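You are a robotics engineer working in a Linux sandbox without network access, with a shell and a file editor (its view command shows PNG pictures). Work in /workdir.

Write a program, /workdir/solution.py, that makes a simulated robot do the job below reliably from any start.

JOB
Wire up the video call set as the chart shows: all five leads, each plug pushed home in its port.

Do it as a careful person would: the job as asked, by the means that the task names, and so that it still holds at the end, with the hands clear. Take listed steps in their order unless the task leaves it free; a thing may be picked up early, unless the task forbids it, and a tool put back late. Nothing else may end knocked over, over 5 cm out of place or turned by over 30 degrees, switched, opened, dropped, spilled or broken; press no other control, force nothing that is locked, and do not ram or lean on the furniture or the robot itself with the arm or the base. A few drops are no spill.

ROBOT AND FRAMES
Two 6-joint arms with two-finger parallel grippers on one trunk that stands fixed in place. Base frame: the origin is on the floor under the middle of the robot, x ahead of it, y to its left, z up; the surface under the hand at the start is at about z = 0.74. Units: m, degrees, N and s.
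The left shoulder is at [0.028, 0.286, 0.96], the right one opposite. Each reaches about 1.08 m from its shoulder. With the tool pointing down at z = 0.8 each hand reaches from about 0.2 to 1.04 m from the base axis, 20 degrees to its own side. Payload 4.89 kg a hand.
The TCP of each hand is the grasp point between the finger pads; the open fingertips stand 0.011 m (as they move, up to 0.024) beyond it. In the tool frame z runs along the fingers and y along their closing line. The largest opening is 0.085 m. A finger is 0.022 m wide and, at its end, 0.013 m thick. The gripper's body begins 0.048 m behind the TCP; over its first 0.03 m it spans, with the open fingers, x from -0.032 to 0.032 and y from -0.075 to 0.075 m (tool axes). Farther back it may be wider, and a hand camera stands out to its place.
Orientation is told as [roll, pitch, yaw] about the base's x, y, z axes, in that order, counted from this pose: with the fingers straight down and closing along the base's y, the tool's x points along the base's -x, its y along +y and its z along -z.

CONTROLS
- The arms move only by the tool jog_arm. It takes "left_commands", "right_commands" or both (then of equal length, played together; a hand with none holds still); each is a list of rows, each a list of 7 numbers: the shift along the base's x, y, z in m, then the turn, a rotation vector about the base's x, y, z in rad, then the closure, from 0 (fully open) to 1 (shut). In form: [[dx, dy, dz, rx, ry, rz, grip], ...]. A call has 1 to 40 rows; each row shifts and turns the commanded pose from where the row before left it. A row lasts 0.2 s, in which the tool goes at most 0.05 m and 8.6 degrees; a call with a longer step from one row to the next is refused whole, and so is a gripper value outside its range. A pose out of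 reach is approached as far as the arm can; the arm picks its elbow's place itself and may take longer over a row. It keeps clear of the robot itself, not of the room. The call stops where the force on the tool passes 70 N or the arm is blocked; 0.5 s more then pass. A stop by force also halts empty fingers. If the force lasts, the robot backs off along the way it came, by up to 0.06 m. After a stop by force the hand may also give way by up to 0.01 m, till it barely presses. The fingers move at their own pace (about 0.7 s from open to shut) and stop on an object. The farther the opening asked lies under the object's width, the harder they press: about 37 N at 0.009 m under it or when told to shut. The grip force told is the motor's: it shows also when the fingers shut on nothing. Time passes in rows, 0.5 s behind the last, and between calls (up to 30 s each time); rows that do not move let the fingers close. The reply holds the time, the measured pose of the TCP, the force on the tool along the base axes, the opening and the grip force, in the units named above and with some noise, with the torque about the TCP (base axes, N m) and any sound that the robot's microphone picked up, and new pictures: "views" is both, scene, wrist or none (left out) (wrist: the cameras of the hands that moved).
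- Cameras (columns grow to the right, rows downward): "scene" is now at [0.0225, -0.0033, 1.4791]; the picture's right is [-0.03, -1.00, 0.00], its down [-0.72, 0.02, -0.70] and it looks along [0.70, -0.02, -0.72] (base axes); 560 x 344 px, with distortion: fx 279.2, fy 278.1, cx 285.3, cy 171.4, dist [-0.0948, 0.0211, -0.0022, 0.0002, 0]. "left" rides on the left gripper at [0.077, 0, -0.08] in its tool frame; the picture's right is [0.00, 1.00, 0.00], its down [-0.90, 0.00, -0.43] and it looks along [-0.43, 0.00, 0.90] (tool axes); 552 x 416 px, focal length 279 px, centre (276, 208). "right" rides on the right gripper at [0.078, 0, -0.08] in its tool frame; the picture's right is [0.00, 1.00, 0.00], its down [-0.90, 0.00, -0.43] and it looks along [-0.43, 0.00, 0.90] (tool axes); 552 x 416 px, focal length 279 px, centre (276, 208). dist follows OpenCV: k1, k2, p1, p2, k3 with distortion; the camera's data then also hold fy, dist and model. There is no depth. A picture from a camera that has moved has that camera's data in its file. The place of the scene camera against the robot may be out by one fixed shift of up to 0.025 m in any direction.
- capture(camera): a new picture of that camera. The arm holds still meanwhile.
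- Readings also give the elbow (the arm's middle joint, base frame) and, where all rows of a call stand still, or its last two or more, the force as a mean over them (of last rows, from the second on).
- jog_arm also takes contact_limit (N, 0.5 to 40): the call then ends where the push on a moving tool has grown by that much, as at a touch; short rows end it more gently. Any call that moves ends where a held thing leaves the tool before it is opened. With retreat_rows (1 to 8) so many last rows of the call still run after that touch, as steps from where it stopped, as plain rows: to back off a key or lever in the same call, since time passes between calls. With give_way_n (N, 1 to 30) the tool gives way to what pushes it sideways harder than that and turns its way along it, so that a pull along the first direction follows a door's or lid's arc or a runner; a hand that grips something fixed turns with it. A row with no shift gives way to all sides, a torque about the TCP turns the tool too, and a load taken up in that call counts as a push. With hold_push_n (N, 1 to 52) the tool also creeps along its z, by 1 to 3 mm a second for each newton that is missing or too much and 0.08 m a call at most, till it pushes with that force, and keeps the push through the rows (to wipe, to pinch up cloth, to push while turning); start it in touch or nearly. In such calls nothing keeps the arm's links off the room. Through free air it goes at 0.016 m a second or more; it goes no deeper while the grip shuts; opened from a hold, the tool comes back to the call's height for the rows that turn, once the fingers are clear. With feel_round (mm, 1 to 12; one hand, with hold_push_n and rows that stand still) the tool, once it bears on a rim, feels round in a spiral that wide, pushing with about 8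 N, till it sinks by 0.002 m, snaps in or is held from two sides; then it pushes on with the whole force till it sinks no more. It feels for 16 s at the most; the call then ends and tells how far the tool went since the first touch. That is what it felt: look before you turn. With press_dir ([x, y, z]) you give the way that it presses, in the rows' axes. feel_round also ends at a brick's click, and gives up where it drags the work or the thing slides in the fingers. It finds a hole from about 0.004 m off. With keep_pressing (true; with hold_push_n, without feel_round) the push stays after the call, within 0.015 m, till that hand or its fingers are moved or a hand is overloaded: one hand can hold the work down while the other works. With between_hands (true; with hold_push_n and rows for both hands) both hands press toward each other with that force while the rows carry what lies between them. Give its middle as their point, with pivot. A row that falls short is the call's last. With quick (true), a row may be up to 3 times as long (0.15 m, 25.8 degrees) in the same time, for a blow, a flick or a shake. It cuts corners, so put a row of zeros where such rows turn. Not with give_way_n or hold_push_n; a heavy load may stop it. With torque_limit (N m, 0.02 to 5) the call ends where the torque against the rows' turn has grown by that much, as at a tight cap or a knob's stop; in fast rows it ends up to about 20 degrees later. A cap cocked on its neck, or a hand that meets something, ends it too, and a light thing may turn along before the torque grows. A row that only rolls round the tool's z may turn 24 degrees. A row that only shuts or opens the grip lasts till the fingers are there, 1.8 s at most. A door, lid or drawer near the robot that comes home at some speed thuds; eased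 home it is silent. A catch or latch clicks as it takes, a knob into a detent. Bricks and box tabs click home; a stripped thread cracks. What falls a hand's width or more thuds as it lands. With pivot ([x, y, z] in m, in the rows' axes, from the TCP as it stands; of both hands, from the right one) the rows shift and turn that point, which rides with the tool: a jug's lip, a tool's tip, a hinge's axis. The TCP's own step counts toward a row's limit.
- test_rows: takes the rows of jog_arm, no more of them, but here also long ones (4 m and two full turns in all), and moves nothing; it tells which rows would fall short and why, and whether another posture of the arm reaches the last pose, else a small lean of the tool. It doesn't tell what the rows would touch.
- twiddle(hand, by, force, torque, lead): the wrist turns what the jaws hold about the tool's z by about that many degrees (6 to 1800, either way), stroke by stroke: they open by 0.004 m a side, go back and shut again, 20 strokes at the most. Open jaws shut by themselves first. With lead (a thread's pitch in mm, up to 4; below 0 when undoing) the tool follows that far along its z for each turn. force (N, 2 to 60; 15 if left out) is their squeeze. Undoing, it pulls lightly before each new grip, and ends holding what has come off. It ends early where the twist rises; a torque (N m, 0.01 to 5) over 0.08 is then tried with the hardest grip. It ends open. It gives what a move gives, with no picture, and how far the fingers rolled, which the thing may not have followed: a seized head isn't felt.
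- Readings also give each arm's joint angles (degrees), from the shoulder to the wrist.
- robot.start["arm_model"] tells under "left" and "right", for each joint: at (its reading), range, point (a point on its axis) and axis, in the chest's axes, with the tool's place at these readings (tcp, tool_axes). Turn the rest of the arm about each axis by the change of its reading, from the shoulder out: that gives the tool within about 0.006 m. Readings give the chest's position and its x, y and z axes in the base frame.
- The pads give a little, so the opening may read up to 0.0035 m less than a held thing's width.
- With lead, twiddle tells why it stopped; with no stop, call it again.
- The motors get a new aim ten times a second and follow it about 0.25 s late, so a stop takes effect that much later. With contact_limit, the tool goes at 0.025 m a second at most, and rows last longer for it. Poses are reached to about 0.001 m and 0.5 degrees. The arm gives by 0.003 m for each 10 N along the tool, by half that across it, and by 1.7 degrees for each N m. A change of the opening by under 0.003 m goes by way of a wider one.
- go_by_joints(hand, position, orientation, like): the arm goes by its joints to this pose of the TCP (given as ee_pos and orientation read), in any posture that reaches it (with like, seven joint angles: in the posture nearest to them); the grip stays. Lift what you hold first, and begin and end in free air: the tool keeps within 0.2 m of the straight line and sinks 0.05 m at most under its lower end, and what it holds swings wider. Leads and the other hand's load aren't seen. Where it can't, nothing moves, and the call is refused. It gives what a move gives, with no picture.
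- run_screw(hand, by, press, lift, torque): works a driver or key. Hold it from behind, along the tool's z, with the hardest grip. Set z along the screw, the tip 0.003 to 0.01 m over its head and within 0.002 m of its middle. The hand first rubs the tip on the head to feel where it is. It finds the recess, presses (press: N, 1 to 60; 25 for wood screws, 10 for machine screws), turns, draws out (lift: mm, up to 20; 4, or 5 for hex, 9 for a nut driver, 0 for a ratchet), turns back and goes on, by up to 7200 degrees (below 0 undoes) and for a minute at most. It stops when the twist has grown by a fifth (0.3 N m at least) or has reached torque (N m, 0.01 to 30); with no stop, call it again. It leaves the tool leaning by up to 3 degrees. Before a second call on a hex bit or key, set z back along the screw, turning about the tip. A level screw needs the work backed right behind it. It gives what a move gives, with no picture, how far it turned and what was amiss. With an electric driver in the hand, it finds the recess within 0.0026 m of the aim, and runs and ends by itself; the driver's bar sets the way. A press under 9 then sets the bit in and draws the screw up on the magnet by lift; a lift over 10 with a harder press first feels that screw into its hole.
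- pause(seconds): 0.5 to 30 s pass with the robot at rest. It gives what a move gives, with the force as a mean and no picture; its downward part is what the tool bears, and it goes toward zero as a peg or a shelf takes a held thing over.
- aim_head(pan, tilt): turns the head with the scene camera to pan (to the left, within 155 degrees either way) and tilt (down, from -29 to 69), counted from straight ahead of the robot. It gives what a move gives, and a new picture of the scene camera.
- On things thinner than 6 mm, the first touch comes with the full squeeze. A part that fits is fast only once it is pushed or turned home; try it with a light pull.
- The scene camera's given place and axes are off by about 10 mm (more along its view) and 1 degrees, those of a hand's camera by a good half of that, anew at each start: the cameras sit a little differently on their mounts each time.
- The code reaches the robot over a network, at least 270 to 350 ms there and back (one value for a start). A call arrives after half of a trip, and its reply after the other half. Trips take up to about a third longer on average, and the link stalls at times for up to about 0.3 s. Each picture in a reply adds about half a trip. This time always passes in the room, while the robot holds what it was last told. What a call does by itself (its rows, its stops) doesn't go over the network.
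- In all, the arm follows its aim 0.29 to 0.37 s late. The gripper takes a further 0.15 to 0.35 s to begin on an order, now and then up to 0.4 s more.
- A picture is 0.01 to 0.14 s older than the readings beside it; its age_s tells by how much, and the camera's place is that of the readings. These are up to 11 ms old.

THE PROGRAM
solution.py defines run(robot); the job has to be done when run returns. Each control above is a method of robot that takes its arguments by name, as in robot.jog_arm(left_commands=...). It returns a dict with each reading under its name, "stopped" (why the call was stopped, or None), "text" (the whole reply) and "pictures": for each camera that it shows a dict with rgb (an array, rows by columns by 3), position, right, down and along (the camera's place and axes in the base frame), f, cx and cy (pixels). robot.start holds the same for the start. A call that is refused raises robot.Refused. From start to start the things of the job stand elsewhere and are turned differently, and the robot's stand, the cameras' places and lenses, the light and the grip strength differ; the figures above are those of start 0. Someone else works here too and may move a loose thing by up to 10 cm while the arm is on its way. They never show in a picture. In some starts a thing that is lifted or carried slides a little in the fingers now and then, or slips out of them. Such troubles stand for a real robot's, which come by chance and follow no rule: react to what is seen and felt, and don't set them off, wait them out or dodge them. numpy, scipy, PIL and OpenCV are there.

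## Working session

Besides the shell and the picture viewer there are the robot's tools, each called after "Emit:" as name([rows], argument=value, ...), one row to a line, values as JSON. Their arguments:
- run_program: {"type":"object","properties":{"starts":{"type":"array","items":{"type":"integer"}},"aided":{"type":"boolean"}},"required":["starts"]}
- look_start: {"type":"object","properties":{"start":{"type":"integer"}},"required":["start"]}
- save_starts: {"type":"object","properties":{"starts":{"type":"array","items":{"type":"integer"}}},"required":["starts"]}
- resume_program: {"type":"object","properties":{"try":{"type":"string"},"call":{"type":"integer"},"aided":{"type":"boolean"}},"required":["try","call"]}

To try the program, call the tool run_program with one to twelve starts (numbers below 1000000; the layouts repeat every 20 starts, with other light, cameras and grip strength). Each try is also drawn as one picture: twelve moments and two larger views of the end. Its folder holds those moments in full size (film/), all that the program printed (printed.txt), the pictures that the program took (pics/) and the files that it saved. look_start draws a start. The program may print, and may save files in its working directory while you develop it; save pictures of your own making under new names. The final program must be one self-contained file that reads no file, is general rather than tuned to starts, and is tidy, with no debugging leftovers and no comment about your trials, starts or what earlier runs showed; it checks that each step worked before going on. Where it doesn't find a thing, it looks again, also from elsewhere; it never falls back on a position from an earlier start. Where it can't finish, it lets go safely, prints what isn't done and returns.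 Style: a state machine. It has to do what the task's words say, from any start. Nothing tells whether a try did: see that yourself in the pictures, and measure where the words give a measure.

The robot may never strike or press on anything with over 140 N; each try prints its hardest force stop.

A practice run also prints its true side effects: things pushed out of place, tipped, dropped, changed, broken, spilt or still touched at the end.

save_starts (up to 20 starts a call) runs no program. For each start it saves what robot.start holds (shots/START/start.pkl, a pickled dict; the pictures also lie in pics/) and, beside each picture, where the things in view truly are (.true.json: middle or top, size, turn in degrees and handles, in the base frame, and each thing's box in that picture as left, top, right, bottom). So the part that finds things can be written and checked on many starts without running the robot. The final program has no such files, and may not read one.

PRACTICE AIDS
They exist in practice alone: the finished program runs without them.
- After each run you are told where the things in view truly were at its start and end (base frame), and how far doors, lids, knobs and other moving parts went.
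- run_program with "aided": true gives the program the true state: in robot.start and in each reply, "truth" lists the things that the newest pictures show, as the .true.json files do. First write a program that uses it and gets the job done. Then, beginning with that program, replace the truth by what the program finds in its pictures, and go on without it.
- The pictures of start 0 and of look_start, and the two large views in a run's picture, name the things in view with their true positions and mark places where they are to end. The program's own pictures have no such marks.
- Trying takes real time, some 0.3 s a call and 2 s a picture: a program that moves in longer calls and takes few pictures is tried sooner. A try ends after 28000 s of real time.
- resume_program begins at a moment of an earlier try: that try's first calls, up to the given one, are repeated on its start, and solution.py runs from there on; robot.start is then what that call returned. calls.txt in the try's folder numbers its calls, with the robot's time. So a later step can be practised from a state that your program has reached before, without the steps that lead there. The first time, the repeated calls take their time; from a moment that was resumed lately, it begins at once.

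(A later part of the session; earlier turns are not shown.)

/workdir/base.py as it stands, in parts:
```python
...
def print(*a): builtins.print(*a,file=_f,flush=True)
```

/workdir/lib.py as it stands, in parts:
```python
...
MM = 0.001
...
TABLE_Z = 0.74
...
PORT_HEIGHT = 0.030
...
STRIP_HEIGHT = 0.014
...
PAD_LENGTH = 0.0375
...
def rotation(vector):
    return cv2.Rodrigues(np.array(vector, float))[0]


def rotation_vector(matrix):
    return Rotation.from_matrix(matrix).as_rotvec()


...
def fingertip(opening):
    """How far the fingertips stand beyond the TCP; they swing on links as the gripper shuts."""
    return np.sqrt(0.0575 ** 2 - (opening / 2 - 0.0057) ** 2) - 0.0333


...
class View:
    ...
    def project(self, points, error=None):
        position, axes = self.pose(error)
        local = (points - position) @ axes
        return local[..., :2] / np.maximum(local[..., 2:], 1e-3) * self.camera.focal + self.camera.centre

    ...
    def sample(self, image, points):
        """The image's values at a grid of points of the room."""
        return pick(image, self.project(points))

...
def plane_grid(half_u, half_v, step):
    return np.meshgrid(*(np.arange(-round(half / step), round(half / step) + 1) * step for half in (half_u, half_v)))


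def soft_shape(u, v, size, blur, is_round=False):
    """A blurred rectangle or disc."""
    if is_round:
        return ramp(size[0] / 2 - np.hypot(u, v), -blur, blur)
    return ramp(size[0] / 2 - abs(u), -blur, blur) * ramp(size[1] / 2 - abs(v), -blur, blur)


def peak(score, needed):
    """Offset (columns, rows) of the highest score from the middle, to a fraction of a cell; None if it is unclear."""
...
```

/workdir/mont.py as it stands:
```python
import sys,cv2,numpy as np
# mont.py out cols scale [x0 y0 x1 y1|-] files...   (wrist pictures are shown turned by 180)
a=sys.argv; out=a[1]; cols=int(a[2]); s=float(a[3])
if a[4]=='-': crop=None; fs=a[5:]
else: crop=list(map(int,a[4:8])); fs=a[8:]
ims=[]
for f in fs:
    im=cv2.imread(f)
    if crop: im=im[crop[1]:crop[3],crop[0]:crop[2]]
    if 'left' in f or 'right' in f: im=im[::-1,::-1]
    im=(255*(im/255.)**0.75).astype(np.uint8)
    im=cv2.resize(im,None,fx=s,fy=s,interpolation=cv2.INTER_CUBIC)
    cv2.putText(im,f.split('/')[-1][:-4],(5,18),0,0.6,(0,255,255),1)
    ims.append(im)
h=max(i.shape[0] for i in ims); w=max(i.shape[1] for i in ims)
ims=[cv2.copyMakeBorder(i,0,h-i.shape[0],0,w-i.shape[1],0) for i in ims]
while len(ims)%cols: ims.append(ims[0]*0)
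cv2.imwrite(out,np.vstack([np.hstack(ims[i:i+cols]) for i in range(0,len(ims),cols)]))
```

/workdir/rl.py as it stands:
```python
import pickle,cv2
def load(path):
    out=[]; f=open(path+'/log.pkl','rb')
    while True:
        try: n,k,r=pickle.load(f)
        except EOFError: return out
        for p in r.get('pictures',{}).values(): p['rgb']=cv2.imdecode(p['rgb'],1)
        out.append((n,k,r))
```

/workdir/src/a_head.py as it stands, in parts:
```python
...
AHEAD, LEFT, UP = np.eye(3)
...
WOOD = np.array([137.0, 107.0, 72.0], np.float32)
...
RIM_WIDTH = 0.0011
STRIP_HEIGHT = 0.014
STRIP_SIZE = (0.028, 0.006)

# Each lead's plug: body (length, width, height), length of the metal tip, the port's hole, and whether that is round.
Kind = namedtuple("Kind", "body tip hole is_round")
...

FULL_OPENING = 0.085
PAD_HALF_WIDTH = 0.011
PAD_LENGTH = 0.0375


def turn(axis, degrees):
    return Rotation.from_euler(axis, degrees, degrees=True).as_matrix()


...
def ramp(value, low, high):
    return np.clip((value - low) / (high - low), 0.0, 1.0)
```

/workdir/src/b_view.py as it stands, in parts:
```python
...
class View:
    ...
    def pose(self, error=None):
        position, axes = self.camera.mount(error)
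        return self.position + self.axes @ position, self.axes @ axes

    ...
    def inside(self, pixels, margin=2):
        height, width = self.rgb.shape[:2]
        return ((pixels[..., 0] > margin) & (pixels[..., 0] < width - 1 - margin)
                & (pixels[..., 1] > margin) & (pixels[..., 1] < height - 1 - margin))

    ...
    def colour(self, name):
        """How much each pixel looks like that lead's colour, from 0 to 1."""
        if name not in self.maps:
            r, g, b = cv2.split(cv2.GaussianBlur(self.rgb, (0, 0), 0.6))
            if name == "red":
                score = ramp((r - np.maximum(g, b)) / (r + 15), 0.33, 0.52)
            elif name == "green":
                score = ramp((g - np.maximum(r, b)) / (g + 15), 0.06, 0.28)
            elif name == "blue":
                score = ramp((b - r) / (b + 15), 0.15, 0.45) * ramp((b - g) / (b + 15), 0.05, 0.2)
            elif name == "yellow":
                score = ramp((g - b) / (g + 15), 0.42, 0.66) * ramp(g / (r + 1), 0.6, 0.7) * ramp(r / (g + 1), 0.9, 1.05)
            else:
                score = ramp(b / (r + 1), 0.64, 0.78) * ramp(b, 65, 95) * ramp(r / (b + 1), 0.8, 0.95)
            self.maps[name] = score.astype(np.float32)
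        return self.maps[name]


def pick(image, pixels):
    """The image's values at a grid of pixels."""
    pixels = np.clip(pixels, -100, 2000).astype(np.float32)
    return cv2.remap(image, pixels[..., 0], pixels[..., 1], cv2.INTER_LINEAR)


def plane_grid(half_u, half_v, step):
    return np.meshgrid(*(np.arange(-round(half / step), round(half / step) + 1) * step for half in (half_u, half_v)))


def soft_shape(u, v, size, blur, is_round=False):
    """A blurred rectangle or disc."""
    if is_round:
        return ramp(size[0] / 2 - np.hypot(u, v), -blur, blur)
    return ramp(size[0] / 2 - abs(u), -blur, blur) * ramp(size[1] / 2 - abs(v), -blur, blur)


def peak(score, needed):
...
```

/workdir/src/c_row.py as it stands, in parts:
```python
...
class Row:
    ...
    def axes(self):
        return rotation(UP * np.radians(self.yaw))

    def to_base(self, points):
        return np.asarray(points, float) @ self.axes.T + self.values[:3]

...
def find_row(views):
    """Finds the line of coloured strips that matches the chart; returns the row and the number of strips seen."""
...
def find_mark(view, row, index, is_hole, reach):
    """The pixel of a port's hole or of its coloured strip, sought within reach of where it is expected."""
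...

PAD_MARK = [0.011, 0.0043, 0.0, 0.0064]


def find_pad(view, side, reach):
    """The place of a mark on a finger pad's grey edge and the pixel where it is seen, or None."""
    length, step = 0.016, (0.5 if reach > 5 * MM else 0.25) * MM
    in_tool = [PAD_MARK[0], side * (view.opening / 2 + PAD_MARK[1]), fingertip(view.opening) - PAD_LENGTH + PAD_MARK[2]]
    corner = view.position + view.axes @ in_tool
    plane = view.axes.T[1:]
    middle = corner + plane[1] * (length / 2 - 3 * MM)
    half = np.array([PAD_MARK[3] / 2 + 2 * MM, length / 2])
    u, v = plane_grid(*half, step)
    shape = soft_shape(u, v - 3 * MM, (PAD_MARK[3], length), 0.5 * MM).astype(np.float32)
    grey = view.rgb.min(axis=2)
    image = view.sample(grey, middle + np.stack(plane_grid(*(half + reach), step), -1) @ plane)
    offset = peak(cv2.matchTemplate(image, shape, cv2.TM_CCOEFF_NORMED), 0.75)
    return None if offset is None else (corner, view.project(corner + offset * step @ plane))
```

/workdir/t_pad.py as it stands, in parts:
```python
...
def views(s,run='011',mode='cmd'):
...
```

```bash
cd /workdir && python3 - <<'E'
s=open('src/c_row.py').read()
s=s[:s.index('PAD_MARK = [')]
s+='''PAD_MARK = [0.011, 0.0043, 0.0, 0.0064]


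def pad_match(view, side, reach, step):
    """A corner of a finger pad's grey edge, and how well that edge fits the picture at shifts of up to reach."""
    length = 0.020
    corner = view.position + view.axes @ [PAD_MARK[0], side * (view.opening / 2 + PAD_MARK[1]),
                                          fingertip(view.opening) - PAD_LENGTH + PAD_MARK[2]]
    half = np.array([PAD_MARK[3] / 2 + 2 * MM, length / 2])
    u, v = plane_grid(*half, step)
    shape = soft_shape(u, v - 3 * MM, (PAD_MARK[3], length), 2 * step).astype(np.float32)
    grid = np.stack(plane_grid(*(half + reach), step), -1) + [0.0, length / 2 - 3 * MM]
    image = view.sample(view.rgb.min(axis=2), corner + grid @ view.axes.T[1:])
    return corner, cv2.matchTemplate(image, shape, cv2.TM_CCOEFF_NORMED)


def place_camera(view):
    """Sets the camera's place on its mount so that both open finger pads are where the picture shows them."""
    camera, step, best = view.camera, 0.6 * MM, (0.0, None)
    for depth in np.arange(-0.045, 0.045, 1.5 * MM):
        camera.error = np.r_[0.0, 0.0, depth, np.zeros(3)]
        score = sum(pad_match(view, side, 0.024, step)[1] for side in (1, -1)) / 2
        offset = peak(score, 0.6)
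        if offset is not None and score.max() > best[0]:
            best = (score.max(), camera.error - np.r_[np.r_[0.0, offset * step] @ camera.axes, np.zeros(3)])
    camera.error = np.zeros(6) if best[1] is None else best[1]
    return best[0]


def find_pad(view, side):
    """The place of a finger pad's corner and the pixel where it is seen, or None."""
    step = 0.2 * MM
    corner, score = pad_match(view, side, 3 * MM, step)
    offset = peak(score, 0.8)
    return None if offset is None else (corner, view.project(corner + offset * step @ view.axes.T[1:]))


def sight_marks(row, view, reach):
    """The ports' holes and strips that the view shows: their indices, heights and pixels."""
    rough = reach > 5 * MM
    marks = [(index, PORT_HEIGHT if is_hole else STRIP_HEIGHT, find_mark(view, row, index, is_hole, reach))
             for index, (name, _) in enumerate(PORTS) for is_hole in (False, True)
             if not (rough and (is_hole or name == "white"))]
    marks = [mark for mark in marks if mark[2] is not None]
    return tuple(map(np.array, zip(*marks)))


def adjust(row, views, reach):
    """Fits the row and the cameras' mounts to the ports and finger pads in the views; returns the marks' misses."""
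    cameras = list(dict.fromkeys(view.camera for view in views))
    marks = [(view, sight_marks(row, view, reach)) for view in views]
    pads = [(view, find_pad(view, side)) for view in views for side in (1, -1)]
    count = len(row.values)
    prior = np.r_[row.values[:2], TABLE_Z, row.yaw, np.zeros(len(PORTS) + 6 * len(cameras))]
    spread = np.r_[0.05, 0.05, 2 * MM, 5.0, np.full(len(PORTS), 1.0 * MM),
                   np.tile([10 * MM] * 3 + [0.012] * 3, len(cameras))]
    noise = 1.5 if reach > 5 * MM else 0.5

    def misses(values):
        row.values = values[:count]
        errors = dict(zip(cameras, values[count:].reshape(-1, 6)))
        places = row.places()
        of_marks = [view.project(row.to_base(np.c_[0.0 * seen[0], places[seen[0]], seen[1]]), errors[view.camera]) - seen[2]
                    for view, seen in marks if seen]
        of_pads = [view.project(seen[0], errors[view.camera]) - seen[1] for view, seen in pads if seen]
        return np.vstack([np.zeros((0, 2))] + of_marks), np.reshape(of_pads, (-1, 2))

    def residuals(values):
        of_marks, of_pads = misses(values)
        return np.r_[of_marks.ravel() / noise, of_pads.ravel() / 0.5, (values - prior) / spread]

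    values = np.r_[row.values, np.concatenate([camera.error for camera in cameras])]
    values = least_squares(residuals, values, x_scale=spread, loss="soft_l1", f_scale=1.5, max_nfev=30).x
    for camera, error in zip(cameras, values[count:].reshape(-1, 6)):
        camera.error = error
    return misses(values)
'''
open('src/c_row.py','w').write(s)
E
cat src/*.py > lib.py
cat > t_cal.py <<'E'
from t_pad import *
import time,pickle
D={}
for s in (1,2,4,10,13,15):
    t=time.time()
    vs=views(s)
    for c in vs:
        o=[]
        for v in vs[c][:3]: sc=place_camera(v); o.append(np.r_[sc,v.camera.error[:3]*1e3])
        print(s,c,*o)
    sv=[vs[c][1] for c in vs]
    row,n=find_row(sv); adjust(row,sv,0.015)
    al=vs['left'][2:10]+vs['right'][2:10]
    for reach in (0.010,0.003):
        a,b=adjust(row,al,reach); print('  ',round(n,1),row.values[:4]*[1e3,1e3,1e3,1],len(a),a.std(0),len(b),b.std(0),b.mean(0))
    print('  ',row.values[4:]*1e3,*[np.r_[vs[c][0].camera.error[:3]*1e3,np.degrees(vs[c][0].camera.error[3:])] for c in vs],time.time()-t)
    ob=[(v,sight_marks(row,v,0.002),[find_pad(v,sd) for sd in (1,-1)]) for v in al]
    for v in al: v.rgb=None; v.maps={}
    D[s]=(row,ob)
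pickle.dump(D,open('v/cal.pkl','wb'))
E
python3 t_cal.py
```

```text
1 left [ 0.9  -2.72 -1.39  5.91] [ 0.86 -2.71 -1.13  5.38] [ 0.9  -2.73 -1.35  5.84]
1 right [ 0.88 -0.48 -5.8  -7.33] [ 0.83 -0.44 -5.47 -8.03] [ 0.88 -0.48 -5.75 -7.45]
   8.0 [814.49  32.13 739.66   0.05] 65 [2.14 0.87] 26 [0.45 0.84] [-0.01 -0.14]
   8.0 [814.16  32.   740.45   0.12] 132 [0.83 0.68] 27 [0.5 0.8] [ 0.01 -0.14]
   [-0.75 -0.4   0.04  0.09  0.6   0.26  0.16  0.13  0.05 -0.22] [-2.42 -0.71  5.66  0.25 -0.15  0.09] [-1.6  -5.2  -7.57  0.19  0.54 -0.04] 23.926419973373413
2 left [ 0.88  3.31 -0.38  3.79] [ 0.84  3.28 -0.33  3.69] [ 0.89  3.36 -0.32  3.66]
2 right [ 0.83  0.14 -9.91 -0.23] [  0.83   0.09 -10.13  -1.28] [ 0.84  0.08 -9.85 -0.36]
   7.7 [664.68  31.97 739.17   0.06] 64 [1.51 0.73] 19 [0.58 0.57] [ 0.02 -0.04]
   7.7 [664.2   31.61 739.38  -0.04] 136 [0.48 0.73] 23 [0.68 1.04] [ 0.02 -0.21]
   [-0.22 -0.03  0.02 -0.08  0.06  0.16  0.11 -0.04  0.07 -0.05] [ 3.98  0.51  3.31  0.41 -0.32  0.15] [ 0.44 -9.89 -1.49  0.17  0.03  0.42] 22.6706383228302
4 left [ 0.9  -4.3  -6.71  0.62] [ 0.86 -4.37 -6.47  0.14] [ 0.9  -4.33 -6.63  0.47]
4 right [ 0.9   1.07  0.28 -5.1 ] [ 0.87  1.07  0.6  -5.76] [ 0.9   1.11  0.28 -5.09]
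   7.8 [765.14 -17.98 739.33   0.08] 65 [2.55 0.89] 26 [0.32 0.26] [-0.01 -0.02]
   7.8 [764.87 -18.36 739.83   0.02] 128 [0.82 0.81] 26 [0.37 0.65] [ 0.04 -0.13]
   [ 0.62  0.36  0.3   0.01  0.01 -0.07 -0.05 -0.16 -0.38 -0.64] [-3.85 -5.92 -0.21  0.4  -0.41 -0.15] [ 0.97  0.17 -5.42 -0.19  0.12  0.1 ] 18.608020544052124
10 left [ 0.9  -7.16 -1.35 10.35] [ 0.86 -7.04 -1.07  9.75] [ 0.91 -7.21 -1.28 10.2 ]
10 right [ 0.87  5.31  0.8  -7.66] [ 0.83  5.25  1.11 -8.32] [ 0.87  5.32  0.8  -7.67]
   8.0 [ 815.13 -118.68  739.57    0.03] 63 [2.21 1.04] 19 [0.35 0.25] [-0. -0.]
   8.0 [ 814.61 -118.31  739.82    0.1 ] 119 [0.86 0.89] 23 [0.55 0.39] [ 0.01 -0.04]
   [-0.41  0.05  0.47  0.18  0.28  0.04  0.32  0.14 -0.57 -0.55] [-7.07 -1.14  9.88  0.    0.12  0.34] [ 5.95  0.85 -7.81 -0.05 -0.37 -0.06] 22.10421371459961
13 left [ 0.89 -2.05  0.86 -1.81] [ 0.84 -2.02  1.03 -2.16] [ 0.89 -2.08  0.84 -1.76]
13 right [ 0.87 -0.2  -1.36 10.36] [ 0.83 -0.08 -1.12  9.84] [ 0.89 -0.16 -1.34 10.3 ]
   7.7 [814.25 -67.67 739.18   0.03] 60 [3.   1.08] 27 [0.45 0.31] [-0.01 -0.  ]
   7.7 [814.1  -67.5  739.59  -0.14] 116 [0.99 1.  ] 28 [0.46 0.59] [-0.07 -0.1 ]
   [ 0.8   0.01 -0.09 -0.17 -0.16 -0.37  0.09 -0.04  0.11 -0.1 ] [-1.59  1.42 -2.26  0.26 -0.44 -0.27] [0.66 0.04 9.38 1.   0.34 1.12] 20.54204225540161
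15 left [ 0.9  -3.25  4.82 -2.6 ] [ 0.86 -3.17  5.01 -3.  ] [ 0.9  -3.32  4.86 -2.69]
15 right [ 0.87  4.84 -1.04 -2.31] [ 0.83  4.84 -0.78 -2.85] [ 0.87  4.92 -1.02 -2.35]
   7.7 [815.07 -67.34 739.68  -0.  ] 60 [2.21 0.82] 20 [0.25 0.2 ] [-0.01 -0.01]
   7.7 [814.73 -67.52 740.11  -0.06] 127 [0.74 0.78] 25 [0.44 0.25] [-0.02 -0.02]
   [ 0.07  0.35 -0.16 -0.1  -0.12  0.05 -0.01 -0.14 -0.2   0.25] [-4.25  4.64 -2.49 -0.39  0.3  -0.39] [ 5.32 -1.64 -2.58 -0.41 -0.47 -0.35] 16.132997512817383
```

```bash
cd /workdir && cat > t_j.py <<'E'
from lib import *
import pickle
np.set_printoptions(precision=2,suppress=True,linewidth=200)
D=pickle.load(open('v/cal.pkl','rb'))
def fit(s,wts,free=False,pv=False):
    row,ob=D[s]; cams=list(dict.fromkeys(v.camera for v,_,_ in ob))
    poses=[]
    for v,_,_ in ob:
        p=sum(w*a[0] for w,a in zip(wts,v.alt)); R=rotation(sum(w*rotation_vector(a[1]@v.alt[0][1].T) for w,a in zip(wts,v.alt)))@v.alt[0][1]
        poses.append((p,R))
    old=[(v.position,v.axes) for v,_,_ in ob]
    def res(x):
        out=[];pad=[]
        for k,((v,m,pads),(p,R)) in enumerate(zip(ob,poses)):
            e=x[14+6*cams.index(v.camera):][:6]
            loc=[(np.sign(((q[0]-old[k][0])@old[k][1])[1]),(q[0]-old[k][0])@old[k][1],q[1]) for q in pads if q]
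            if pv: p=p+x[32+6*k:][:3]; R=rotation(x[35+6*k:][:3])@R
            v.position,v.axes=p,R
            row.values=x[:14]
            if m:
                P=row.to_base(np.c_[0.*m[0],row.places()[m[0]],m[1]+np.where(m[1]<0.02,x[29],0)])
                out.append(((v.project(P,e)-v.camera.centre)*(1+x[30])+v.camera.centre-m[2]).ravel())
            for sd,l,px in loc:
                l=l+[x[26],sd*x[27],x[28]+x[31]*(v.opening<0.06)]
                pad.append((v.project(p+R@l,e)-v.camera.centre)*(1+x[30])+v.camera.centre-px)
            v.position,v.axes=old[k]
        return np.concatenate(out),np.concatenate(pad)
    x0=np.r_[row.values,cams[0].error,cams[1].error,np.zeros(6+96*pv)]
    pr=np.r_[row.values[:2],0.74,0,np.zeros(28+96*pv)]
    sp=np.r_[.05,.05,1e-4,1e-3,[3e-4]*10,([.01]*3+[.012]*3)*2,[3e-3 if free else 1e-6]*6,([7e-4]*3+[.003]*3)*16*pv]
    r=least_squares(lambda x:np.r_[np.concatenate(res(x))/0.4,(x-pr)/sp],x0,x_scale=sp,loss='soft_l1',f_scale=2,max_nfev=15)
    a,b=res(r.x); row.values=x0[:14]
    return a.std(),b.std(),r.x,poses
for w in ((1,0,0),(0,1,0),(0,0,1),(0,.5,.5),(.5,0,.5),(.34,.33,.33)):
    o=[fit(s,w,True) for s in D]
    print(w,np.array([x[0] for x in o]),np.array([x[1] for x in o]),np.mean([x[2][26:32] for x in o],0)*1e3,np.std([x[2][26:32] for x in o],0)*1e3)
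for s in list(D)[:4]:
    a,b,x,poses=fit(s,(.34,.33,.33),True,True); print(s,a,b,x[:4]*1e3,x[4:14]*1e3,x[26:32]*1e3)
    c=x[32:].reshape(-1,6)
    for j in range(3):
        e=np.array([np.r_[(p+d[:3]-v.alt[j][0])*1e3,np.degrees(rotation_vector(rotation(d[3:])@R@v.alt[j][1].T))] for (v,_,_),(p,R),d in zip(D[s][1],poses,c)])
        print('   ',j,e[:8].std(0),e[8:].std(0))
E
time python3 t_j.py
```

```text
(1, 0, 0) [0.67 0.53 0.7  0.72 0.86 0.63] [0.72 0.84 0.53 0.37 0.48 0.3 ] [-0.19 -0.09  0.23 -0.68  2.24  0.09] [0.38 0.1  0.57 0.06 3.89 0.13]
(0, 1, 0) [0.73 0.82 0.77 0.8  0.72 0.67] [0.7  0.81 0.55 0.38 0.38 0.36] [-0.39 -0.02  0.63 -0.67 -0.37  0.11] [0.67 0.09 0.45 0.06 2.64 0.13]
(0, 0, 1) [0.86 1.01 0.88 0.85 0.81 0.78] [0.7  0.8  0.55 0.4  0.41 0.33] [-0.03 -0.07  0.18 -0.61 -1.51  0.06] [0.73 0.07 0.36 0.07 5.31 0.07]
(0, 0.5, 0.5) [0.56 0.72 0.55 0.56 0.56 0.56] [0.7  0.81 0.53 0.38 0.39 0.32] [-0.21 -0.05  0.49 -0.64 -1.46  0.08] [0.4  0.07 0.2  0.06 4.04 0.1 ]
(0.5, 0, 0.5) [0.56 0.62 0.62 0.55 0.63 0.45] [0.71 0.81 0.53 0.38 0.43 0.31] [-0.11 -0.09  0.25 -0.64  0.05  0.08] [0.38 0.08 0.29 0.07 2.7  0.1 ]
(0.34, 0.33, 0.33) [0.44 0.55 0.47 0.49 0.53 0.42] [0.7  0.82 0.53 0.37 0.4  0.31] [-0.23 -0.07  0.37 -0.65 -0.18  0.09] [0.25 0.08 0.22 0.04 2.75 0.11]
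1 0.1242091125421044 0.6697443467252218 [814.38  31.81 740.33  -0.67] [-0.09 -0.04  0.04  0.08  0.09  0.04  0.02  0.01 -0.02 -0.13] [-0.26 -0.12  0.2  -0.64  0.01 -0.  ]
    0 [0.52 0.45 0.39 0.08 0.09 0.11] [0.49 0.51 0.23 0.08 0.09 0.1 ]
    1 [0.54 0.32 0.54 0.06 0.07 0.06] [0.38 0.47 0.48 0.06 0.05 0.07]
    2 [0.48 0.72 0.37 0.06 0.06 0.08] [0.66 0.61 0.59 0.05 0.05 0.08]
2 0.17107177562408152 0.7789881436147577 [664.15  31.6  740.     2.86] [-0.01 -0.05  0.05  0.07 -0.03  0.04  0.03  0.02 -0.01 -0.11] [ 0.03 -0.07 -0.02 -0.67 -2.13  0.28]
    0 [0.28 0.28 0.37 0.15 0.09 0.14] [0.38 0.34 0.36 0.1  0.12 0.1 ]
    1 [0.59 0.61 0.39 0.04 0.06 0.07] [0.4  0.54 0.38 0.06 0.03 0.05]
    2 [0.33 0.84 0.74 0.05 0.07 0.04] [0.75 0.39 0.87 0.06 0.08 0.03]
4 0.1014921910153267 0.5191206863685431 [765.25 -18.2  740.     0.  ] [ 0.06  0.07  0.06  0.04 -0.08 -0.08 -0.02 -0.01  0.01 -0.04] [-0.96 -0.03  0.51 -0.73  0.44  0.03]
    0 [0.26 0.56 0.37 0.07 0.04 0.08] [0.56 0.3  0.45 0.07 0.09 0.09]
    1 [0.65 0.51 0.55 0.04 0.07 0.02] [0.54 0.6  0.47 0.06 0.06 0.06]
    2 [1.02 0.32 0.67 0.06 0.07 0.06] [0.58 0.63 0.6  0.05 0.06 0.04]
10 0.12270203382239486 0.35406959095809476 [ 814.64 -117.91  740.      0.52] [-0.12  0.05  0.1   0.09  0.02 -0.04 -0.05 -0.06 -0.02  0.04] [-0.57  0.05  0.54 -0.67 -0.14  0.19]
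    0 [0.39 0.28 0.6  0.13 0.11 0.1 ] [0.58 0.43 0.32 0.16 0.05 0.09]
    1 [0.59 0.25 0.42 0.07 0.05 0.05] [0.53 0.73 0.74 0.04 0.08 0.05]
    2 [0.97 0.45 0.86 0.07 0.07 0.05] [0.59 0.75 0.54 0.07 0.05 0.05]
real	1m8.714s
user	1m46.985s
sys	0m0.220s
```

```bash
cd /workdir && cat > t_k.py <<'E'
from lib import *
import pickle
np.set_printoptions(precision=1,suppress=True,linewidth=250)
D=pickle.load(open('v/cal.pkl','rb'))
for s in (1,2,4,13):
    row,ob=D[s]
    for h in (0,8):
      for k in (0,1):
        print(s,h,k,*[np.array([np.nan]*2) if p[k] is None else p[k][1]-v.project(p[k][0]) for v,_,p in ob[h:h+8]])
E
python3 t_k.py; python3 mont.py v/a.png 3 1.3 80 230 470 416 runs/011_start2/pics/00[23458]_left.png runs/011_start2/pics/00[2345]_right.png
```

```text
1 0 0 [0.3 0.7] [-0.   0.2] [-0.4 -0.1] [-0.5 -0.5] [ 0.2 -0. ] [nan nan] [-0.7  0.1] [0.8 4. ]
1 0 1 [-0.1  0.1] [0.  0.1] [-0.  0.] [ 0.3 -0.4] [-0.4 -0.2] [-0.4  0. ] [ 0.5 -0.4] [-0.2 -0.4]
1 8 0 [-0.6  0.7] [-0.9  0.3] [ 0.4 -0.2] [-1.3 -0.4] [ 0.3 -0.1] [nan nan] [nan nan] [-0.9 -0.1]
1 8 1 [0.5 0.1] [0.5 0.1] [ 0.6 -0. ] [ 0.6 -0. ] [0.6 0. ] [nan nan] [nan nan] [nan nan]
2 0 0 [0.7 2.3] [-0.7  0.2] [-0.9 -0.2] [-0.3  0.3] [nan nan] [nan nan] [nan nan] [nan nan]
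2 0 1 [-0.4  0.2] [-0.1 -0.1] [-0.3  0.1] [ 0.2 -0.5] [-0.2 -0. ] [-0.1  0.1] [ 1.1 -0.8] [ 0.6 -0.8]
2 8 0 [0.4 2.2] [1.  3.8] [-0.4 -0.2] [-1.4 -0.2] [nan nan] [nan nan] [nan nan] [nan nan]
2 8 1 [ 0.2 -0.1] [0.1 0. ] [ 0.4 -0.1] [ 0.6 -0.3] [-1.4  0.1] [nan nan] [ 0.  -0.5] [-0.6 -0.5]
4 0 0 [-0.3  0.4] [-0.5  0.1] [-0.4 -0. ] [-0.4 -0. ] [-0.3  0.1] [nan nan] [0.5 3.2] [nan nan]
4 0 1 [0.1 0.3] [ 0.4 -0. ] [0.  0.2] [ 0.4 -0.3] [-0.4 -0. ] [nan nan] [ 0.2 -0.3] [-0.3 -0.2]
4 8 0 [-0.3  0.2] [-0.3  0.2] [ 0.8 -0.4] [-0.8 -0.5] [-0.3 -0. ] [nan nan] [-0.1 -0.1] [-0.7 -0.1]
4 8 1 [0.1 0.2] [0.1 0.2] [0.1 0.2] [ 0.2 -0. ] [-0.   0.1] [nan nan] [0.4 0. ] [nan nan]
13 0 0 [0.1 0.6] [-0.3  0.4] [-0.3  0.1] [-0.3  0.2] [nan nan] [nan nan] [nan nan] [nan nan]
13 0 1 [0.4 0.2] [ 0.7 -0. ] [ 0.5 -0.1] [ 0.9 -0.4] [-0.3 -0.2] [-0.4 -0.3] [-0.1 -0.1] [-0.1 -0.2]
13 8 0 [0.6 1.9] [0.  1.4] [1.1 0.9] [-0.5  0.5] [-0.1  1.2] [nan nan] [ 0.1 -0.1] [-0.9  0.1]
13 8 1 [-0.1 -0.3] [ 0.4 -0.2] [ 0.2 -0.2] [ 0.6 -0.6] [-0.  -0.3] [-0.1 -0.5] [ 0.4 -0.5] [ 1.  -0.5]
```

View /workdir/v/a.png

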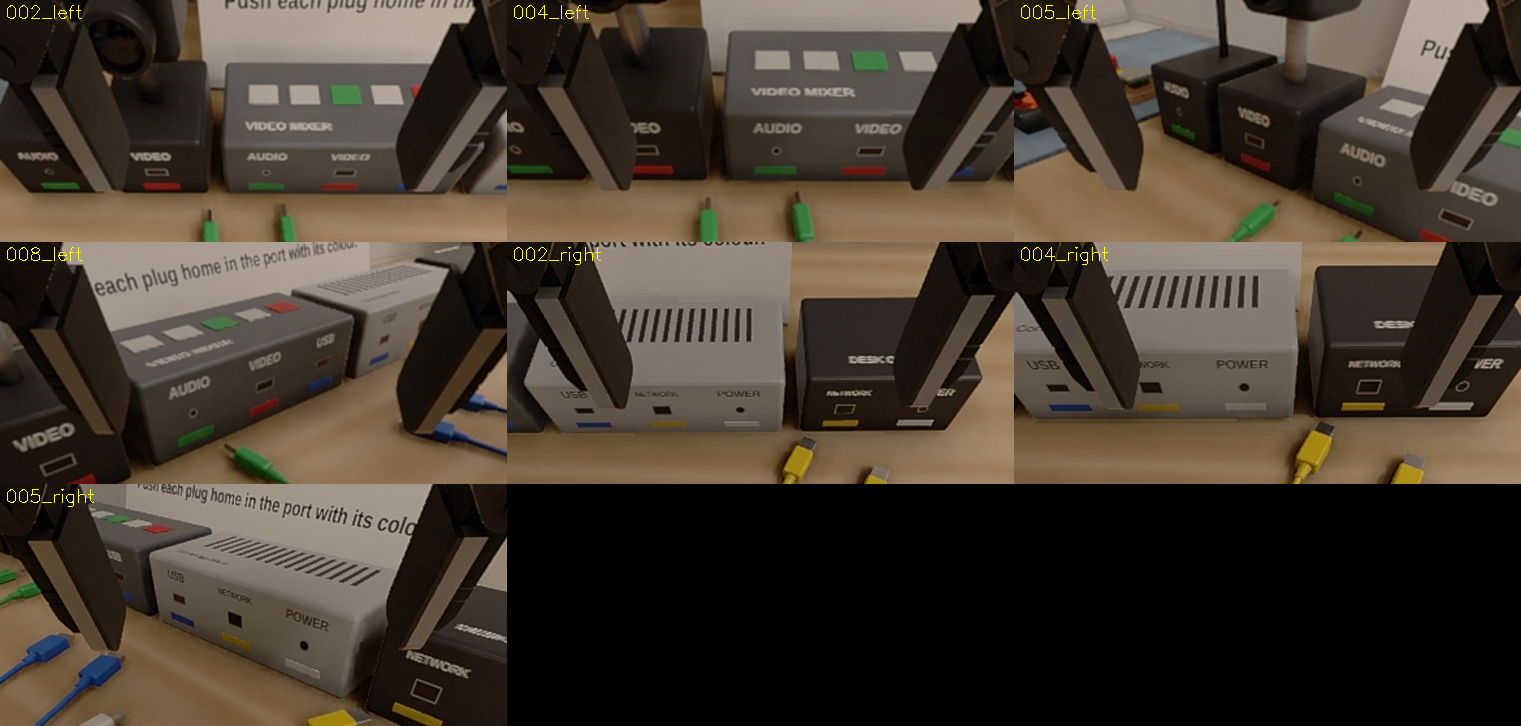

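```bash
cd /workdir && python3 - <<'E'
s=open('src/c_row.py').read()
s=s.replace('PAD_MARK = [0.011, 0.0043, 0.0, 0.0064]\n\n\n','')
s=s.replace('''[PAD_MARK[0], side * (view.opening / 2 + PAD_MARK[1]),
                                          fingertip(view.opening) - PAD_LENGTH + PAD_MARK[2]]''','''[PAD_HALF_WIDTH, side * (view.opening / 2 + PAD_EDGE_OFFSET),
                                          fingertip(view.opening) - PAD_LENGTH]''')
s=s.replace('PAD_MARK[3]','PAD_EDGE_WIDTH').replace('view.sample(view.rgb.min(axis=2), corner','view.sample(np.sqrt(view.rgb.min(axis=2)), corner')
s=s.replace('np.full(len(PORTS), 1.0 * MM)','np.full(len(PORTS), 0.4 * MM)')
open('src/c_row.py','w').write(s)
s=open('src/a_head.py').read()
s=s.replace('PAD_LENGTH = 0.0375\n','PAD_LENGTH = 0.0372\nPAD_EDGE_OFFSET = 0.0042\nPAD_EDGE_WIDTH = 0.0064\n').replace('STRIP_HEIGHT = 0.014','STRIP_HEIGHT = 0.0134')
open('src/a_head.py','w').write(s)
s=open('src/b_view.py').read()
s=s.replace('''        return self.maps[name]
''','''        return self.maps[name]

    def contrast(self, name):
        """A mix of the channels that is high on that lead and near zero on wood, lit or shaded."""
        return (self.rgb / WOOD) @ np.float32(KINDS[name].mix)

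    def hidden(self, pixels):
        """Which of the pixels lie outside the picture or on the hand's own fingers."""
        if "fingers" not in self.maps:
            mask = np.zeros(self.rgb.shape[:2], np.float32)
            half, tip = self.opening / 2, fingertip(self.opening)
            for side in (1, -1):
                for y, z in (((half, half + 0.009), (tip - 0.04, tip + MM)), ((half, half + 0.016), (tip - 0.04, tip - 0.007)),
                             ((half - 0.012 * ramp(half, 0.015, 0.04), half + 0.034), (tip - 0.075, tip - 0.036))):
                    corners = np.array([(x, side * b, c) for x in (-0.012, 0.012) for b in y for c in z])
                    outline = self.project(self.position + corners @ self.axes.T)
                    cv2.fillConvexPoly(mask, cv2.convexHull(np.int32(np.round(outline))), 1.0)
            self.maps["fingers"] = mask
        return ~self.inside(pixels) | (pick(self.maps["fingers"], pixels) > 0.0)
''')
s=s.replace('''    """The image's values at a grid of pixels."""
    pixels = np.clip(pixels, -100, 2000).astype(np.float32)
    return cv2.remap(image, pixels[..., 0], pixels[..., 1], cv2.INTER_LINEAR)''','''    """The image's values at a list or a grid of pixels."""
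    grid = np.clip(pixels, -100, 2000).astype(np.float32).reshape(-1, *pixels.shape[-2:])
    return cv2.remap(image, grid, None, cv2.INTER_LINEAR).reshape(pixels.shape[:-1] + image.shape[2:])''')
open('src/b_view.py','w').write(s)
s=open('src/a_head.py').read()
a=s.index("# Each lead's plug"); b=s.index('FULL_OPENING')
s=s[:a]+'''# Each lead's plug: its body (length, width, height), the length of its metal tip, the port's hole,
# whether that is round, and the mix of colour channels in which the plug stands out.
Kind = namedtuple("Kind", "body tip hole is_round mix")
KINDS = {"red": Kind((0.030, 0.020, 0.0105), 0.009, (0.0145, 0.0050), False, (1.0, -1.0, 0.0)),
         "green": Kind((0.028, 0.011, 0.011), 0.014, (0.0040, 0.0040), True, (-1.0, 1.0, 0.0)),
         "blue": Kind((0.028, 0.017, 0.0095), 0.009, (0.0125, 0.0050), False, (-1.0, 0.0, 1.0)),
         "yellow": Kind((0.026, 0.015, 0.013), 0.013, (0.0122, 0.0085), False, (0.5, 0.5, -1.0)),
         "white": Kind((0.028, 0.012, 0.012), 0.010, (0.0060, 0.0060), True, (-0.7, 0.0, 1.0))}
EDGE_RADIUS = 0.002
SLEEVE_LENGTH = 0.010

'''+s[b:]
open('src/a_head.py','w').write(s)
E
cat > src/d_plug.py <<'E'


# ---------------------------------------------------------------- plugs

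class Plug:
    """A plug's body: its middle and its axes (x toward the metal tip, z across its flat side)."""

    def __init__(self, name, position, axes, quality=0.0):
        self.name, self.position, self.axes, self.quality = name, np.array(position, float), axes, quality
        self.kind = KINDS[name]
        self.size = np.array(self.kind.body)

    @property
    def yaw(self):
        return np.degrees(np.arctan2(self.axes[1, 0], self.axes[0, 0]))

    @property
    def pitch(self):
        return np.degrees(np.arcsin(self.axes[2, 0]))

    @property
    def roll(self):
        return np.degrees(np.arctan2(self.axes[2, 1], self.axes[2, 2]))

    def points(self, local):
        return self.position + np.asarray(local, float) @ self.axes.T

    def moved(self, change):
        """The plug shifted along, and turned about, its own axes."""
        return Plug(self.name, self.points(change[:3]), self.axes @ rotation(change[3:]), self.quality)

    def corners(self, view):
        """The picture's circles (centres, radii) that round off the body's corners."""
        signs = np.array(np.meshgrid(*[(-1, 1)] * 3)).reshape(3, -1).T
        points = self.points(signs * (self.size / 2 - EDGE_RADIUS))
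        position, axes = view.pose()
        return view.project(points), EDGE_RADIUS * view.camera.focal / np.maximum((points - position) @ axes[:, 2], 0.01)

    def outline(self, view):
        """Pixels along the body's outline, without the part where the cable leaves it, and their outward normals."""
        centres, radii = self.corners(view)
        ring = cv2.convexHull(centres.astype(np.float32), returnPoints=False).ravel()
        pixels, normals = [], []
        for a, b in zip(ring, np.roll(ring, -1)):
            side = centres[b] - centres[a]
            count = int(np.clip(np.linalg.norm(side) / 2.0, 1, 25))
            normal = np.array([side[1], -side[0]]) / max(np.linalg.norm(side), 1e-6)
            for share in (np.arange(count) + 0.5) / count:
                pixels.append(centres[a] + share * side + normal * (radii[a] + share * (radii[b] - radii[a])))
                normals.append(normal)
        pixels, normals = np.array(pixels), np.array(normals)
        sleeve = view.project(self.points(np.outer(-self.size[0] / 2 - np.linspace(0, 2 * SLEEVE_LENGTH, 12), AHEAD)))
        gap = np.linalg.norm((pixels + normals)[:, None] - sleeve, axis=2).min(axis=1)
        free = gap > radii.mean() * 3.5 * MM / EDGE_RADIUS + 1.0
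        return pixels[free], normals[free]

    def likeness(self, view):
        """How well the lead's colour fills the body and the cable behind it, and nothing around them."""
        inner = np.array(np.meshgrid(np.linspace(-0.4, 0.4, 5), (-0.3, 0.0, 0.3), (-0.3, 0.3))).reshape(3, -1).T * self.size
        cable = np.outer(-self.size[0] / 2 - np.linspace(0.008, 0.024, 5), AHEAD)
        pixels, normals = self.outline(view)
        colour = view.colour(self.name)
        around = pick(colour, pixels + normals * 1.5 * self.corners(view)[1].mean()).mean() if len(pixels) else 1.0
        return view.sample(colour, self.points(inner)).mean() + 0.5 * view.sample(colour, self.points(cable)).mean() - around


def find_edges(plug, view, reach, in_hand):
    """Where the picture shows the body's outline: pixels, normals, and the number of places that were looked at."""
    pixels, normals = plug.outline(view)
    seen = view.inside(pixels) if in_hand else ~view.hidden(pixels + 2 * normals)
    if not seen.any():
        return np.zeros((0, 2)), np.zeros((0, 2)), 0
    pixels, normals = pixels[seen], normals[seen]
    steps = np.arange(-reach - 2.5, reach + 2.51, 0.25)
    lines = pixels[:, None] + normals[:, None] * steps[:, None]
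    fall = -ndimage.gaussian_filter1d(pick(view.contrast(plug.name), lines), 3.0, order=1, mode="nearest")
    colour = pick(view.colour(plug.name), lines)
    crossing = colour[:, :-16] - colour[:, 16:]
    fall = fall[:, 8:-8]
    best = np.argmax(fall * (crossing > 0.3), axis=1)
    rows = np.arange(len(best))
    best_inside = np.clip(best, 1, fall.shape[1] - 2)
    a, b, c = (fall[rows, best_inside + k] for k in (-1, 0, 1))
    found = (best == best_inside) & (crossing[rows, best] > 0.3) & (b >= np.maximum(a, c)) & (b > 0.004)
    offset = steps[best + 8] + 0.125 * (a - c) / np.minimum(a - 2 * b + c, -1e-9)
    return (pixels + normals * offset[:, None])[found], normals[found], len(pixels)


def fit_plug(guess, views, spread, reaches=(6, 3, 2), in_hand=False):
    """Moves the plug, as far as spread allows along and about its axes, till its outline fits the views."""
    change, spread, quality = np.zeros(6), np.array(spread, float), 0.0
    for reach in reaches:
        edges = [(view, *find_edges(guess.moved(change), view, reach, in_hand)) for view in views]
        count = sum(len(edge[1]) for edge in edges)
        if count < 8:
            return Plug(guess.name, guess.position, guess.axes)

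        def residuals(values):
            plug, parts = guess.moved(values), []
            for view, pixels, normals, _ in edges:
                centres, radii = plug.corners(view)
                parts.append((normals @ centres.T + radii).max(axis=1) - (normals * pixels).sum(axis=1))
            return np.r_[np.concatenate(parts), values / spread]

        result = least_squares(residuals, change, x_scale=spread, loss="soft_l1", f_scale=0.2 * reach, max_nfev=15)
        change = result.x
        quality = np.sum(abs(result.fun[:count]) < 1.0) / max(sum(edge[3] for edge in edges), 16)
    plug = guess.moved(change)
    plug.quality = quality
    return plug


ON_TABLE = (0.02, 0.02, 0.001, 0.1, 0.05, 0.5)


def find_plugs(view, name, row):
    """The plugs of that colour that lie on the table before the boxes, the clearest first."""
    step, height = 1.5 * MM, KINDS[name].body[2] / 2
    x, y = np.meshgrid(np.arange(-0.42, -0.004, step), np.arange(-0.52, 0.52, step))
    grid = row.to_base(np.stack([x, y, np.full_like(x, height)], -1))
    cover = cv2.GaussianBlur(view.sample(view.colour(name), grid), (0, 0), 4.5 * MM / step)
    blobs = np.argwhere((cover > 0.5) & (cover == ndimage.maximum_filter(cover, 13)))
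    plugs = []
    for i, j in sorted(blobs, key=lambda blob: -cover[tuple(blob)])[:8]:
        guesses = [Plug(name, grid[i, j] + turn("z", yaw) @ AHEAD * ahead, turn("z", yaw))
                   for yaw in range(0, 360, 15) for ahead in (0.0, 0.005)]
        plug = fit_plug(max(guesses, key=lambda guess: guess.likeness(view)), [view], ON_TABLE)
        if plug.quality > 0.45 and plug.likeness(view) > 0.7:
            plugs.append(plug)
    return distinct(plugs)


def distinct(plugs):
    """The plugs without those that were found twice, the clearest first."""
    kept = []
    for plug in sorted(plugs, key=lambda plug: -plug.quality):
        if all(np.linalg.norm(plug.position - other.position) > 0.012 for other in kept):
            kept.append(plug)
    return kept
E
cat src/*.py > lib.py
cat > t_plug.py <<'E'
from t_pad import *
import time,pickle,os
def calib(s):
    vs=views(s)
    for c in vs:
        for v in vs[c]: v.position=(v.alt[0][0]+v.alt[1][0])/2; v.axes=v.alt[1][1]
    f=f'v/cal{s}.pkl'
    if os.path.exists(f): row,e=pickle.load(open(f,'rb'))
    else:
        for c in vs: place_camera(vs[c][1])
        sv=[vs[c][1] for c in vs]
        row,n=find_row(sv); adjust(row,sv,0.015)
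        al=[vs[c][k] for c in vs for k in (1,2,3,5)]
        for reach in (0.003,0.002): a,b=adjust(row,al,reach)
        print(s,row.values[:4]*[1e3,1e3,1e3,1],len(a),a.std(0),len(b),b.std(0))
        e={c:vs[c][0].camera.error for c in vs}; pickle.dump((row,e),open(f,'wb'))
    for c in vs: vs[c][0].camera.error=e[c]
    return vs,row
def truth_plugs(things):
    out=[]
    for t in things:
        if t['name'].endswith(' plug'):
            n=t['name'].split()[0]; k=KINDS[n]; R=turn('z',t['yaw']+90)
            out.append(Plug(n,np.array(t['centre'])+R[:,0]*(SLEEVE_LENGTH-k.tip)/2,R))
    return out
if __name__=='__main__':
  import json
  E={n:[] for n in KINDS}
  for s in (1,2,4,10,13,15):
    vs,row=calib(s); T=truth_plugs(json.load(open(f'shots/{s}/pics/000_scene.true.json'))['things'])
    t=time.time()
    for c in vs:
      for k in (1,2,3,5,10):
        v=vs[c][k]
        for n in KINDS:
            P=find_plugs(v,n,row)
            for q in T:
                if q.name!=n: continue
                vis=not v.hidden(v.project(q.points([[.02,0,0],[-.025,0,0],[0,.01,0],[0,-.01,0]]))).any()
                m=[p for p in P if np.linalg.norm(p.position-q.position)<0.012]
                if m: P.remove(m[0]); p=m[0]; e=np.r_[(p.position-q.position)@q.axes*1e3,(p.yaw-q.yaw+180)%360-180,p.pitch,p.roll,p.quality,p.likeness(v),k]
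                if m and vis: E[n].append(e)
                if m and vis and (abs(e[:2]).max()>2.5 or abs(e[3])>6): print('bad',s,c,k,n,e)
                if vis and not m: print('miss',s,c,k,n,v.project(q.position).round(),round(q.likeness(v),2),round(fit_plug(q,[v],ON_TABLE).quality,2))
            for p in P: print('false',s,c,k,n,v.project(p.position).round(),round(p.quality,2),round(p.likeness(v),2))
  print((time.time()-t)/50)
  for n in E: e=np.array(E[n]); print(n,len(e),np.median(e,0)[:8],(np.percentile(e,84,0)-np.percentile(e,16,0))[:8]/2)
E
time python3 t_plug.py
```

```text
1 [814.6   31.75 739.27   0.03] 81 [0.39 0.36] 7 [0.48 0.67]
miss 1 left 1 red [420. 166.] 1.46 1.0
miss 1 left 1 red [379. 158.] 1.45 1.0
miss 1 left 1 green [292. 199.] 1.29 0.19
miss 1 left 1 green [257. 212.] 1.13 0.19
miss 1 left 1 white [108. 194.] 1.02 0.53
miss 1 left 1 white [ 83. 208.] 1.1 0.55
miss 1 left 2 green [276. 212.] 1.5 0.33
miss 1 left 5 green [274. 221.] 1.5 0.43
bad 1 left 5 green [ 5.15 -5.87 -5.68  1.33  0.14 10.64  1.    1.5   5.  ]
false 1 right 1 red [58. 37.] 0.55 1.0
false 1 right 1 blue [ 97. 161.] 0.5 1.21
bad 1 right 1 yellow [-0.83 -0.4  -0.31 -6.71  0.48 -5.6   0.9   1.32  1.  ]
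miss 1 right 1 white [372. 198.] 1.45 0.75
miss 1 right 1 white [335. 212.] 1.43 0.81
false 1 right 1 white [24. 47.] 0.59 1.1
false 1 right 1 white [50. 47.] 0.55 1.08
false 1 right 1 white [ 63. 107.] 0.55 1.06
false 1 right 1 white [48. 85.] 0.48 0.99
bad 1 right 2 yellow [-0.96 -0.62 -0.23  6.21  0.15 -0.92  0.67  0.86  2.  ]
bad 1 right 3 yellow [-1.53  0.45 -0.31  8.05 -0.71  0.75  0.54  0.76  3.  ]
bad 1 right 10 yellow [-3.44 -1.11 -1.22  0.09  0.18 -1.26  0.81  1.2  10.  ]
bad 1 right 10 yellow [-2.66 -0.49 -0.28  8.43  0.07  1.92  0.61  0.75 10.  ]
2 [664.47  33.28 740.21   0.03] 79 [0.47 0.35] 5 [0.29 0.48]
miss 2 left 3 green [313. 237.] 1.49 0.9
false 2 left 3 green [313. 252.] 0.53 1.01
bad 2 left 10 blue [-0.99  2.55 -0.18 -3.66 -2.58 -2.54  0.82  1.49 10.  ]
bad 2 right 2 blue [-0.21  2.63 -0.04 -4.84 -0.02  0.02  0.81  1.1   2.  ]
miss 2 right 5 yellow [224. 260.] 1.45 0.73
bad 2 right 5 white [ 0.39  3.14 -1.04 -2.19  2.59 11.08  0.92  1.48  5.  ]
4 [764.38 -18.33 740.94   0.07] 82 [0.3  0.46] 13 [0.26 0.4 ]
miss 4 left 1 green [187. 170.] 1.38 0.39
bad 4 left 1 white [  0.38  -1.24   0.91 -14.86  -0.14   0.16   0.73   0.81   1.  ]
bad 4 left 2 red [-0.8  -0.8   1.03  6.08 -0.16  0.98  0.78  1.24  2.  ]
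miss 4 left 2 blue [ 87. 115.] 1.49 0.95
bad 4 left 3 red [-0.39 -0.8   1.14  7.39 -0.85  1.35  0.7   1.2   3.  ]
false 4 right 1 blue [ 61. 120.] 0.53 1.25
false 4 right 1 blue [ 42. 119.] 0.48 1.01
false 4 right 1 white [ 67. 161.] 0.71 0.9
false 4 right 1 white [ 57. 144.] 0.57 0.86
10 [ 814.74 -117.83  739.42    0.19] 69 [0.46 0.33] 3 [0.23 0.21]
bad 10 left 1 blue [  0.42   0.27  -0.85 -10.52  -0.3    0.92   0.5    0.97   1.  ]
false 10 left 1 white [420. 139.] 0.64 0.99
bad 10 left 2 green [-1.78 -0.22 -0.08  9.46  0.    0.02  0.62  1.1   2.  ]
bad 10 left 3 green [-1.11 -0.71 -0.09  9.13  0.01  0.04  0.58  1.12  3.  ]
miss 10 left 5 green [313. 243.] 1.38 0.24
bad 10 right 1 green [-1.11 -1.24 -0.1  10.04 -0.03 -0.18  0.88  1.45  1.  ]
bad 10 right 1 green [-1.13 -1.14 -0.09  9.29 -0.01 -0.03  0.81  1.38  1.  ]
false 10 right 1 blue [ 16. 160.] 0.64 1.36
false 10 right 1 blue [ 36. 185.] 0.6 1.25
false 10 right 1 blue [ 43. 193.] 0.59 1.22
bad 10 right 5 blue [-1.08 -2.6   0.99  2.89 -1.25  0.59  0.92  1.2   5.  ]
13 [814.43 -67.28 740.18   0.23] 63 [0.59 0.3 ] 12 [0.46 0.55]
miss 13 left 1 green [231. 175.] 1.33 0.5
bad 13 left 1 green [-3.    1.59  0.66 -1.55 -0.    0.19  0.56  1.1   1.  ]
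bad 13 left 1 blue [-0.92 -2.67 -1.13 -4.73  0.11  3.88  0.8   1.08  1.  ]
miss 13 left 1 white [126. 206.] 1.1 0.56
miss 13 left 1 white [ 94. 211.] 1.12 0.61
bad 13 left 2 white [ 2.79  1.36  0.16 -8.55 -0.59 -0.12  0.48  0.79  2.  ]
miss 13 left 3 white [ 82. 239.] 1.1 0.59
bad 13 left 3 white [  0.17   1.05   0.09 -11.74  -2.49   0.22   0.54   0.76   3.  ]
miss 13 left 10 white [ 99. 276.] 1.02 0.24
miss 13 left 10 white [ 39. 289.] 1.31 0.54
false 13 right 1 blue [ 40. 165.] 0.59 1.27
false 13 right 1 white [ 41. 196.] 0.62 0.75
false 13 right 5 yellow [106. 282.] 0.47 1.2
15 [814.24 -67.6  740.1   -0.1 ] 69 [0.29 0.42] 11 [0.49 1.13]
false 15 left 1 white [451. 150.] 0.46 0.76
bad 15 left 10 red [ 1.43  0.66  0.29  9.65  0.03  1.81  0.65  1.01 10.  ]
false 15 right 1 blue [ 25. 154.] 0.46 1.15
bad 15 right 2 blue [-1.06  0.11 -0.24 12.41  0.2   1.93  0.54  0.98  2.  ]
bad 15 right 2 yellow [-1.26  0.31  0.58 -6.4   0.05  0.17  0.79  1.23  2.  ]
bad 15 right 3 blue [-0.42  0.73 -0.29 -6.25 -2.48 -1.67  0.56  1.08  3.  ]
bad 15 right 3 yellow [-0.27  0.41  0.37 -6.36 -0.31 -0.67  0.78  1.36  3.  ]
miss 15 right 5 yellow [ 92. 163.] 1.25 0.59
bad 15 right 10 blue [ 0.43  0.09 -0.17 10.36  0.12  2.76  0.6   1.01 10.  ]
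bad 15 right 10 yellow [-0.18 -0.62  0.59 -6.11  0.01 -0.38  0.82  1.45 10.  ]
0.2884156322479248
red 47 [-0.79  0.32  0.3  -1.37 -0.09  0.1   0.98  1.39] [0.64 0.63 0.72 3.69 0.51 0.96 0.07 0.12]
green 56 [-1.11  0.02  0.6  -0.94 -0.01 -0.01  0.81  1.43] [0.88 0.7  0.67 4.51 0.09 1.98 0.14 0.2 ]
blue 83 [-0.25 -0.14 -0.31  0.35 -0.11  0.    0.84  1.28] [0.75 1.04 0.49 4.17 0.99 1.15 0.18 0.21]
yellow 42 [-0.85 -0.24  0.59 -2.41 -0.02 -0.15  0.86  1.39] [0.73 1.14 0.44 3.16 0.22 1.5  0.14 0.09]
white 53 [-0.47  0.19  0.09 -0.82 -0.01  0.03  0.89  1.44] [0.7  1.12 0.46 2.83 0.12 1.4  0.16 0.19]
real	2m53.983s
user	2m29.538s
sys	0m18.296s
```

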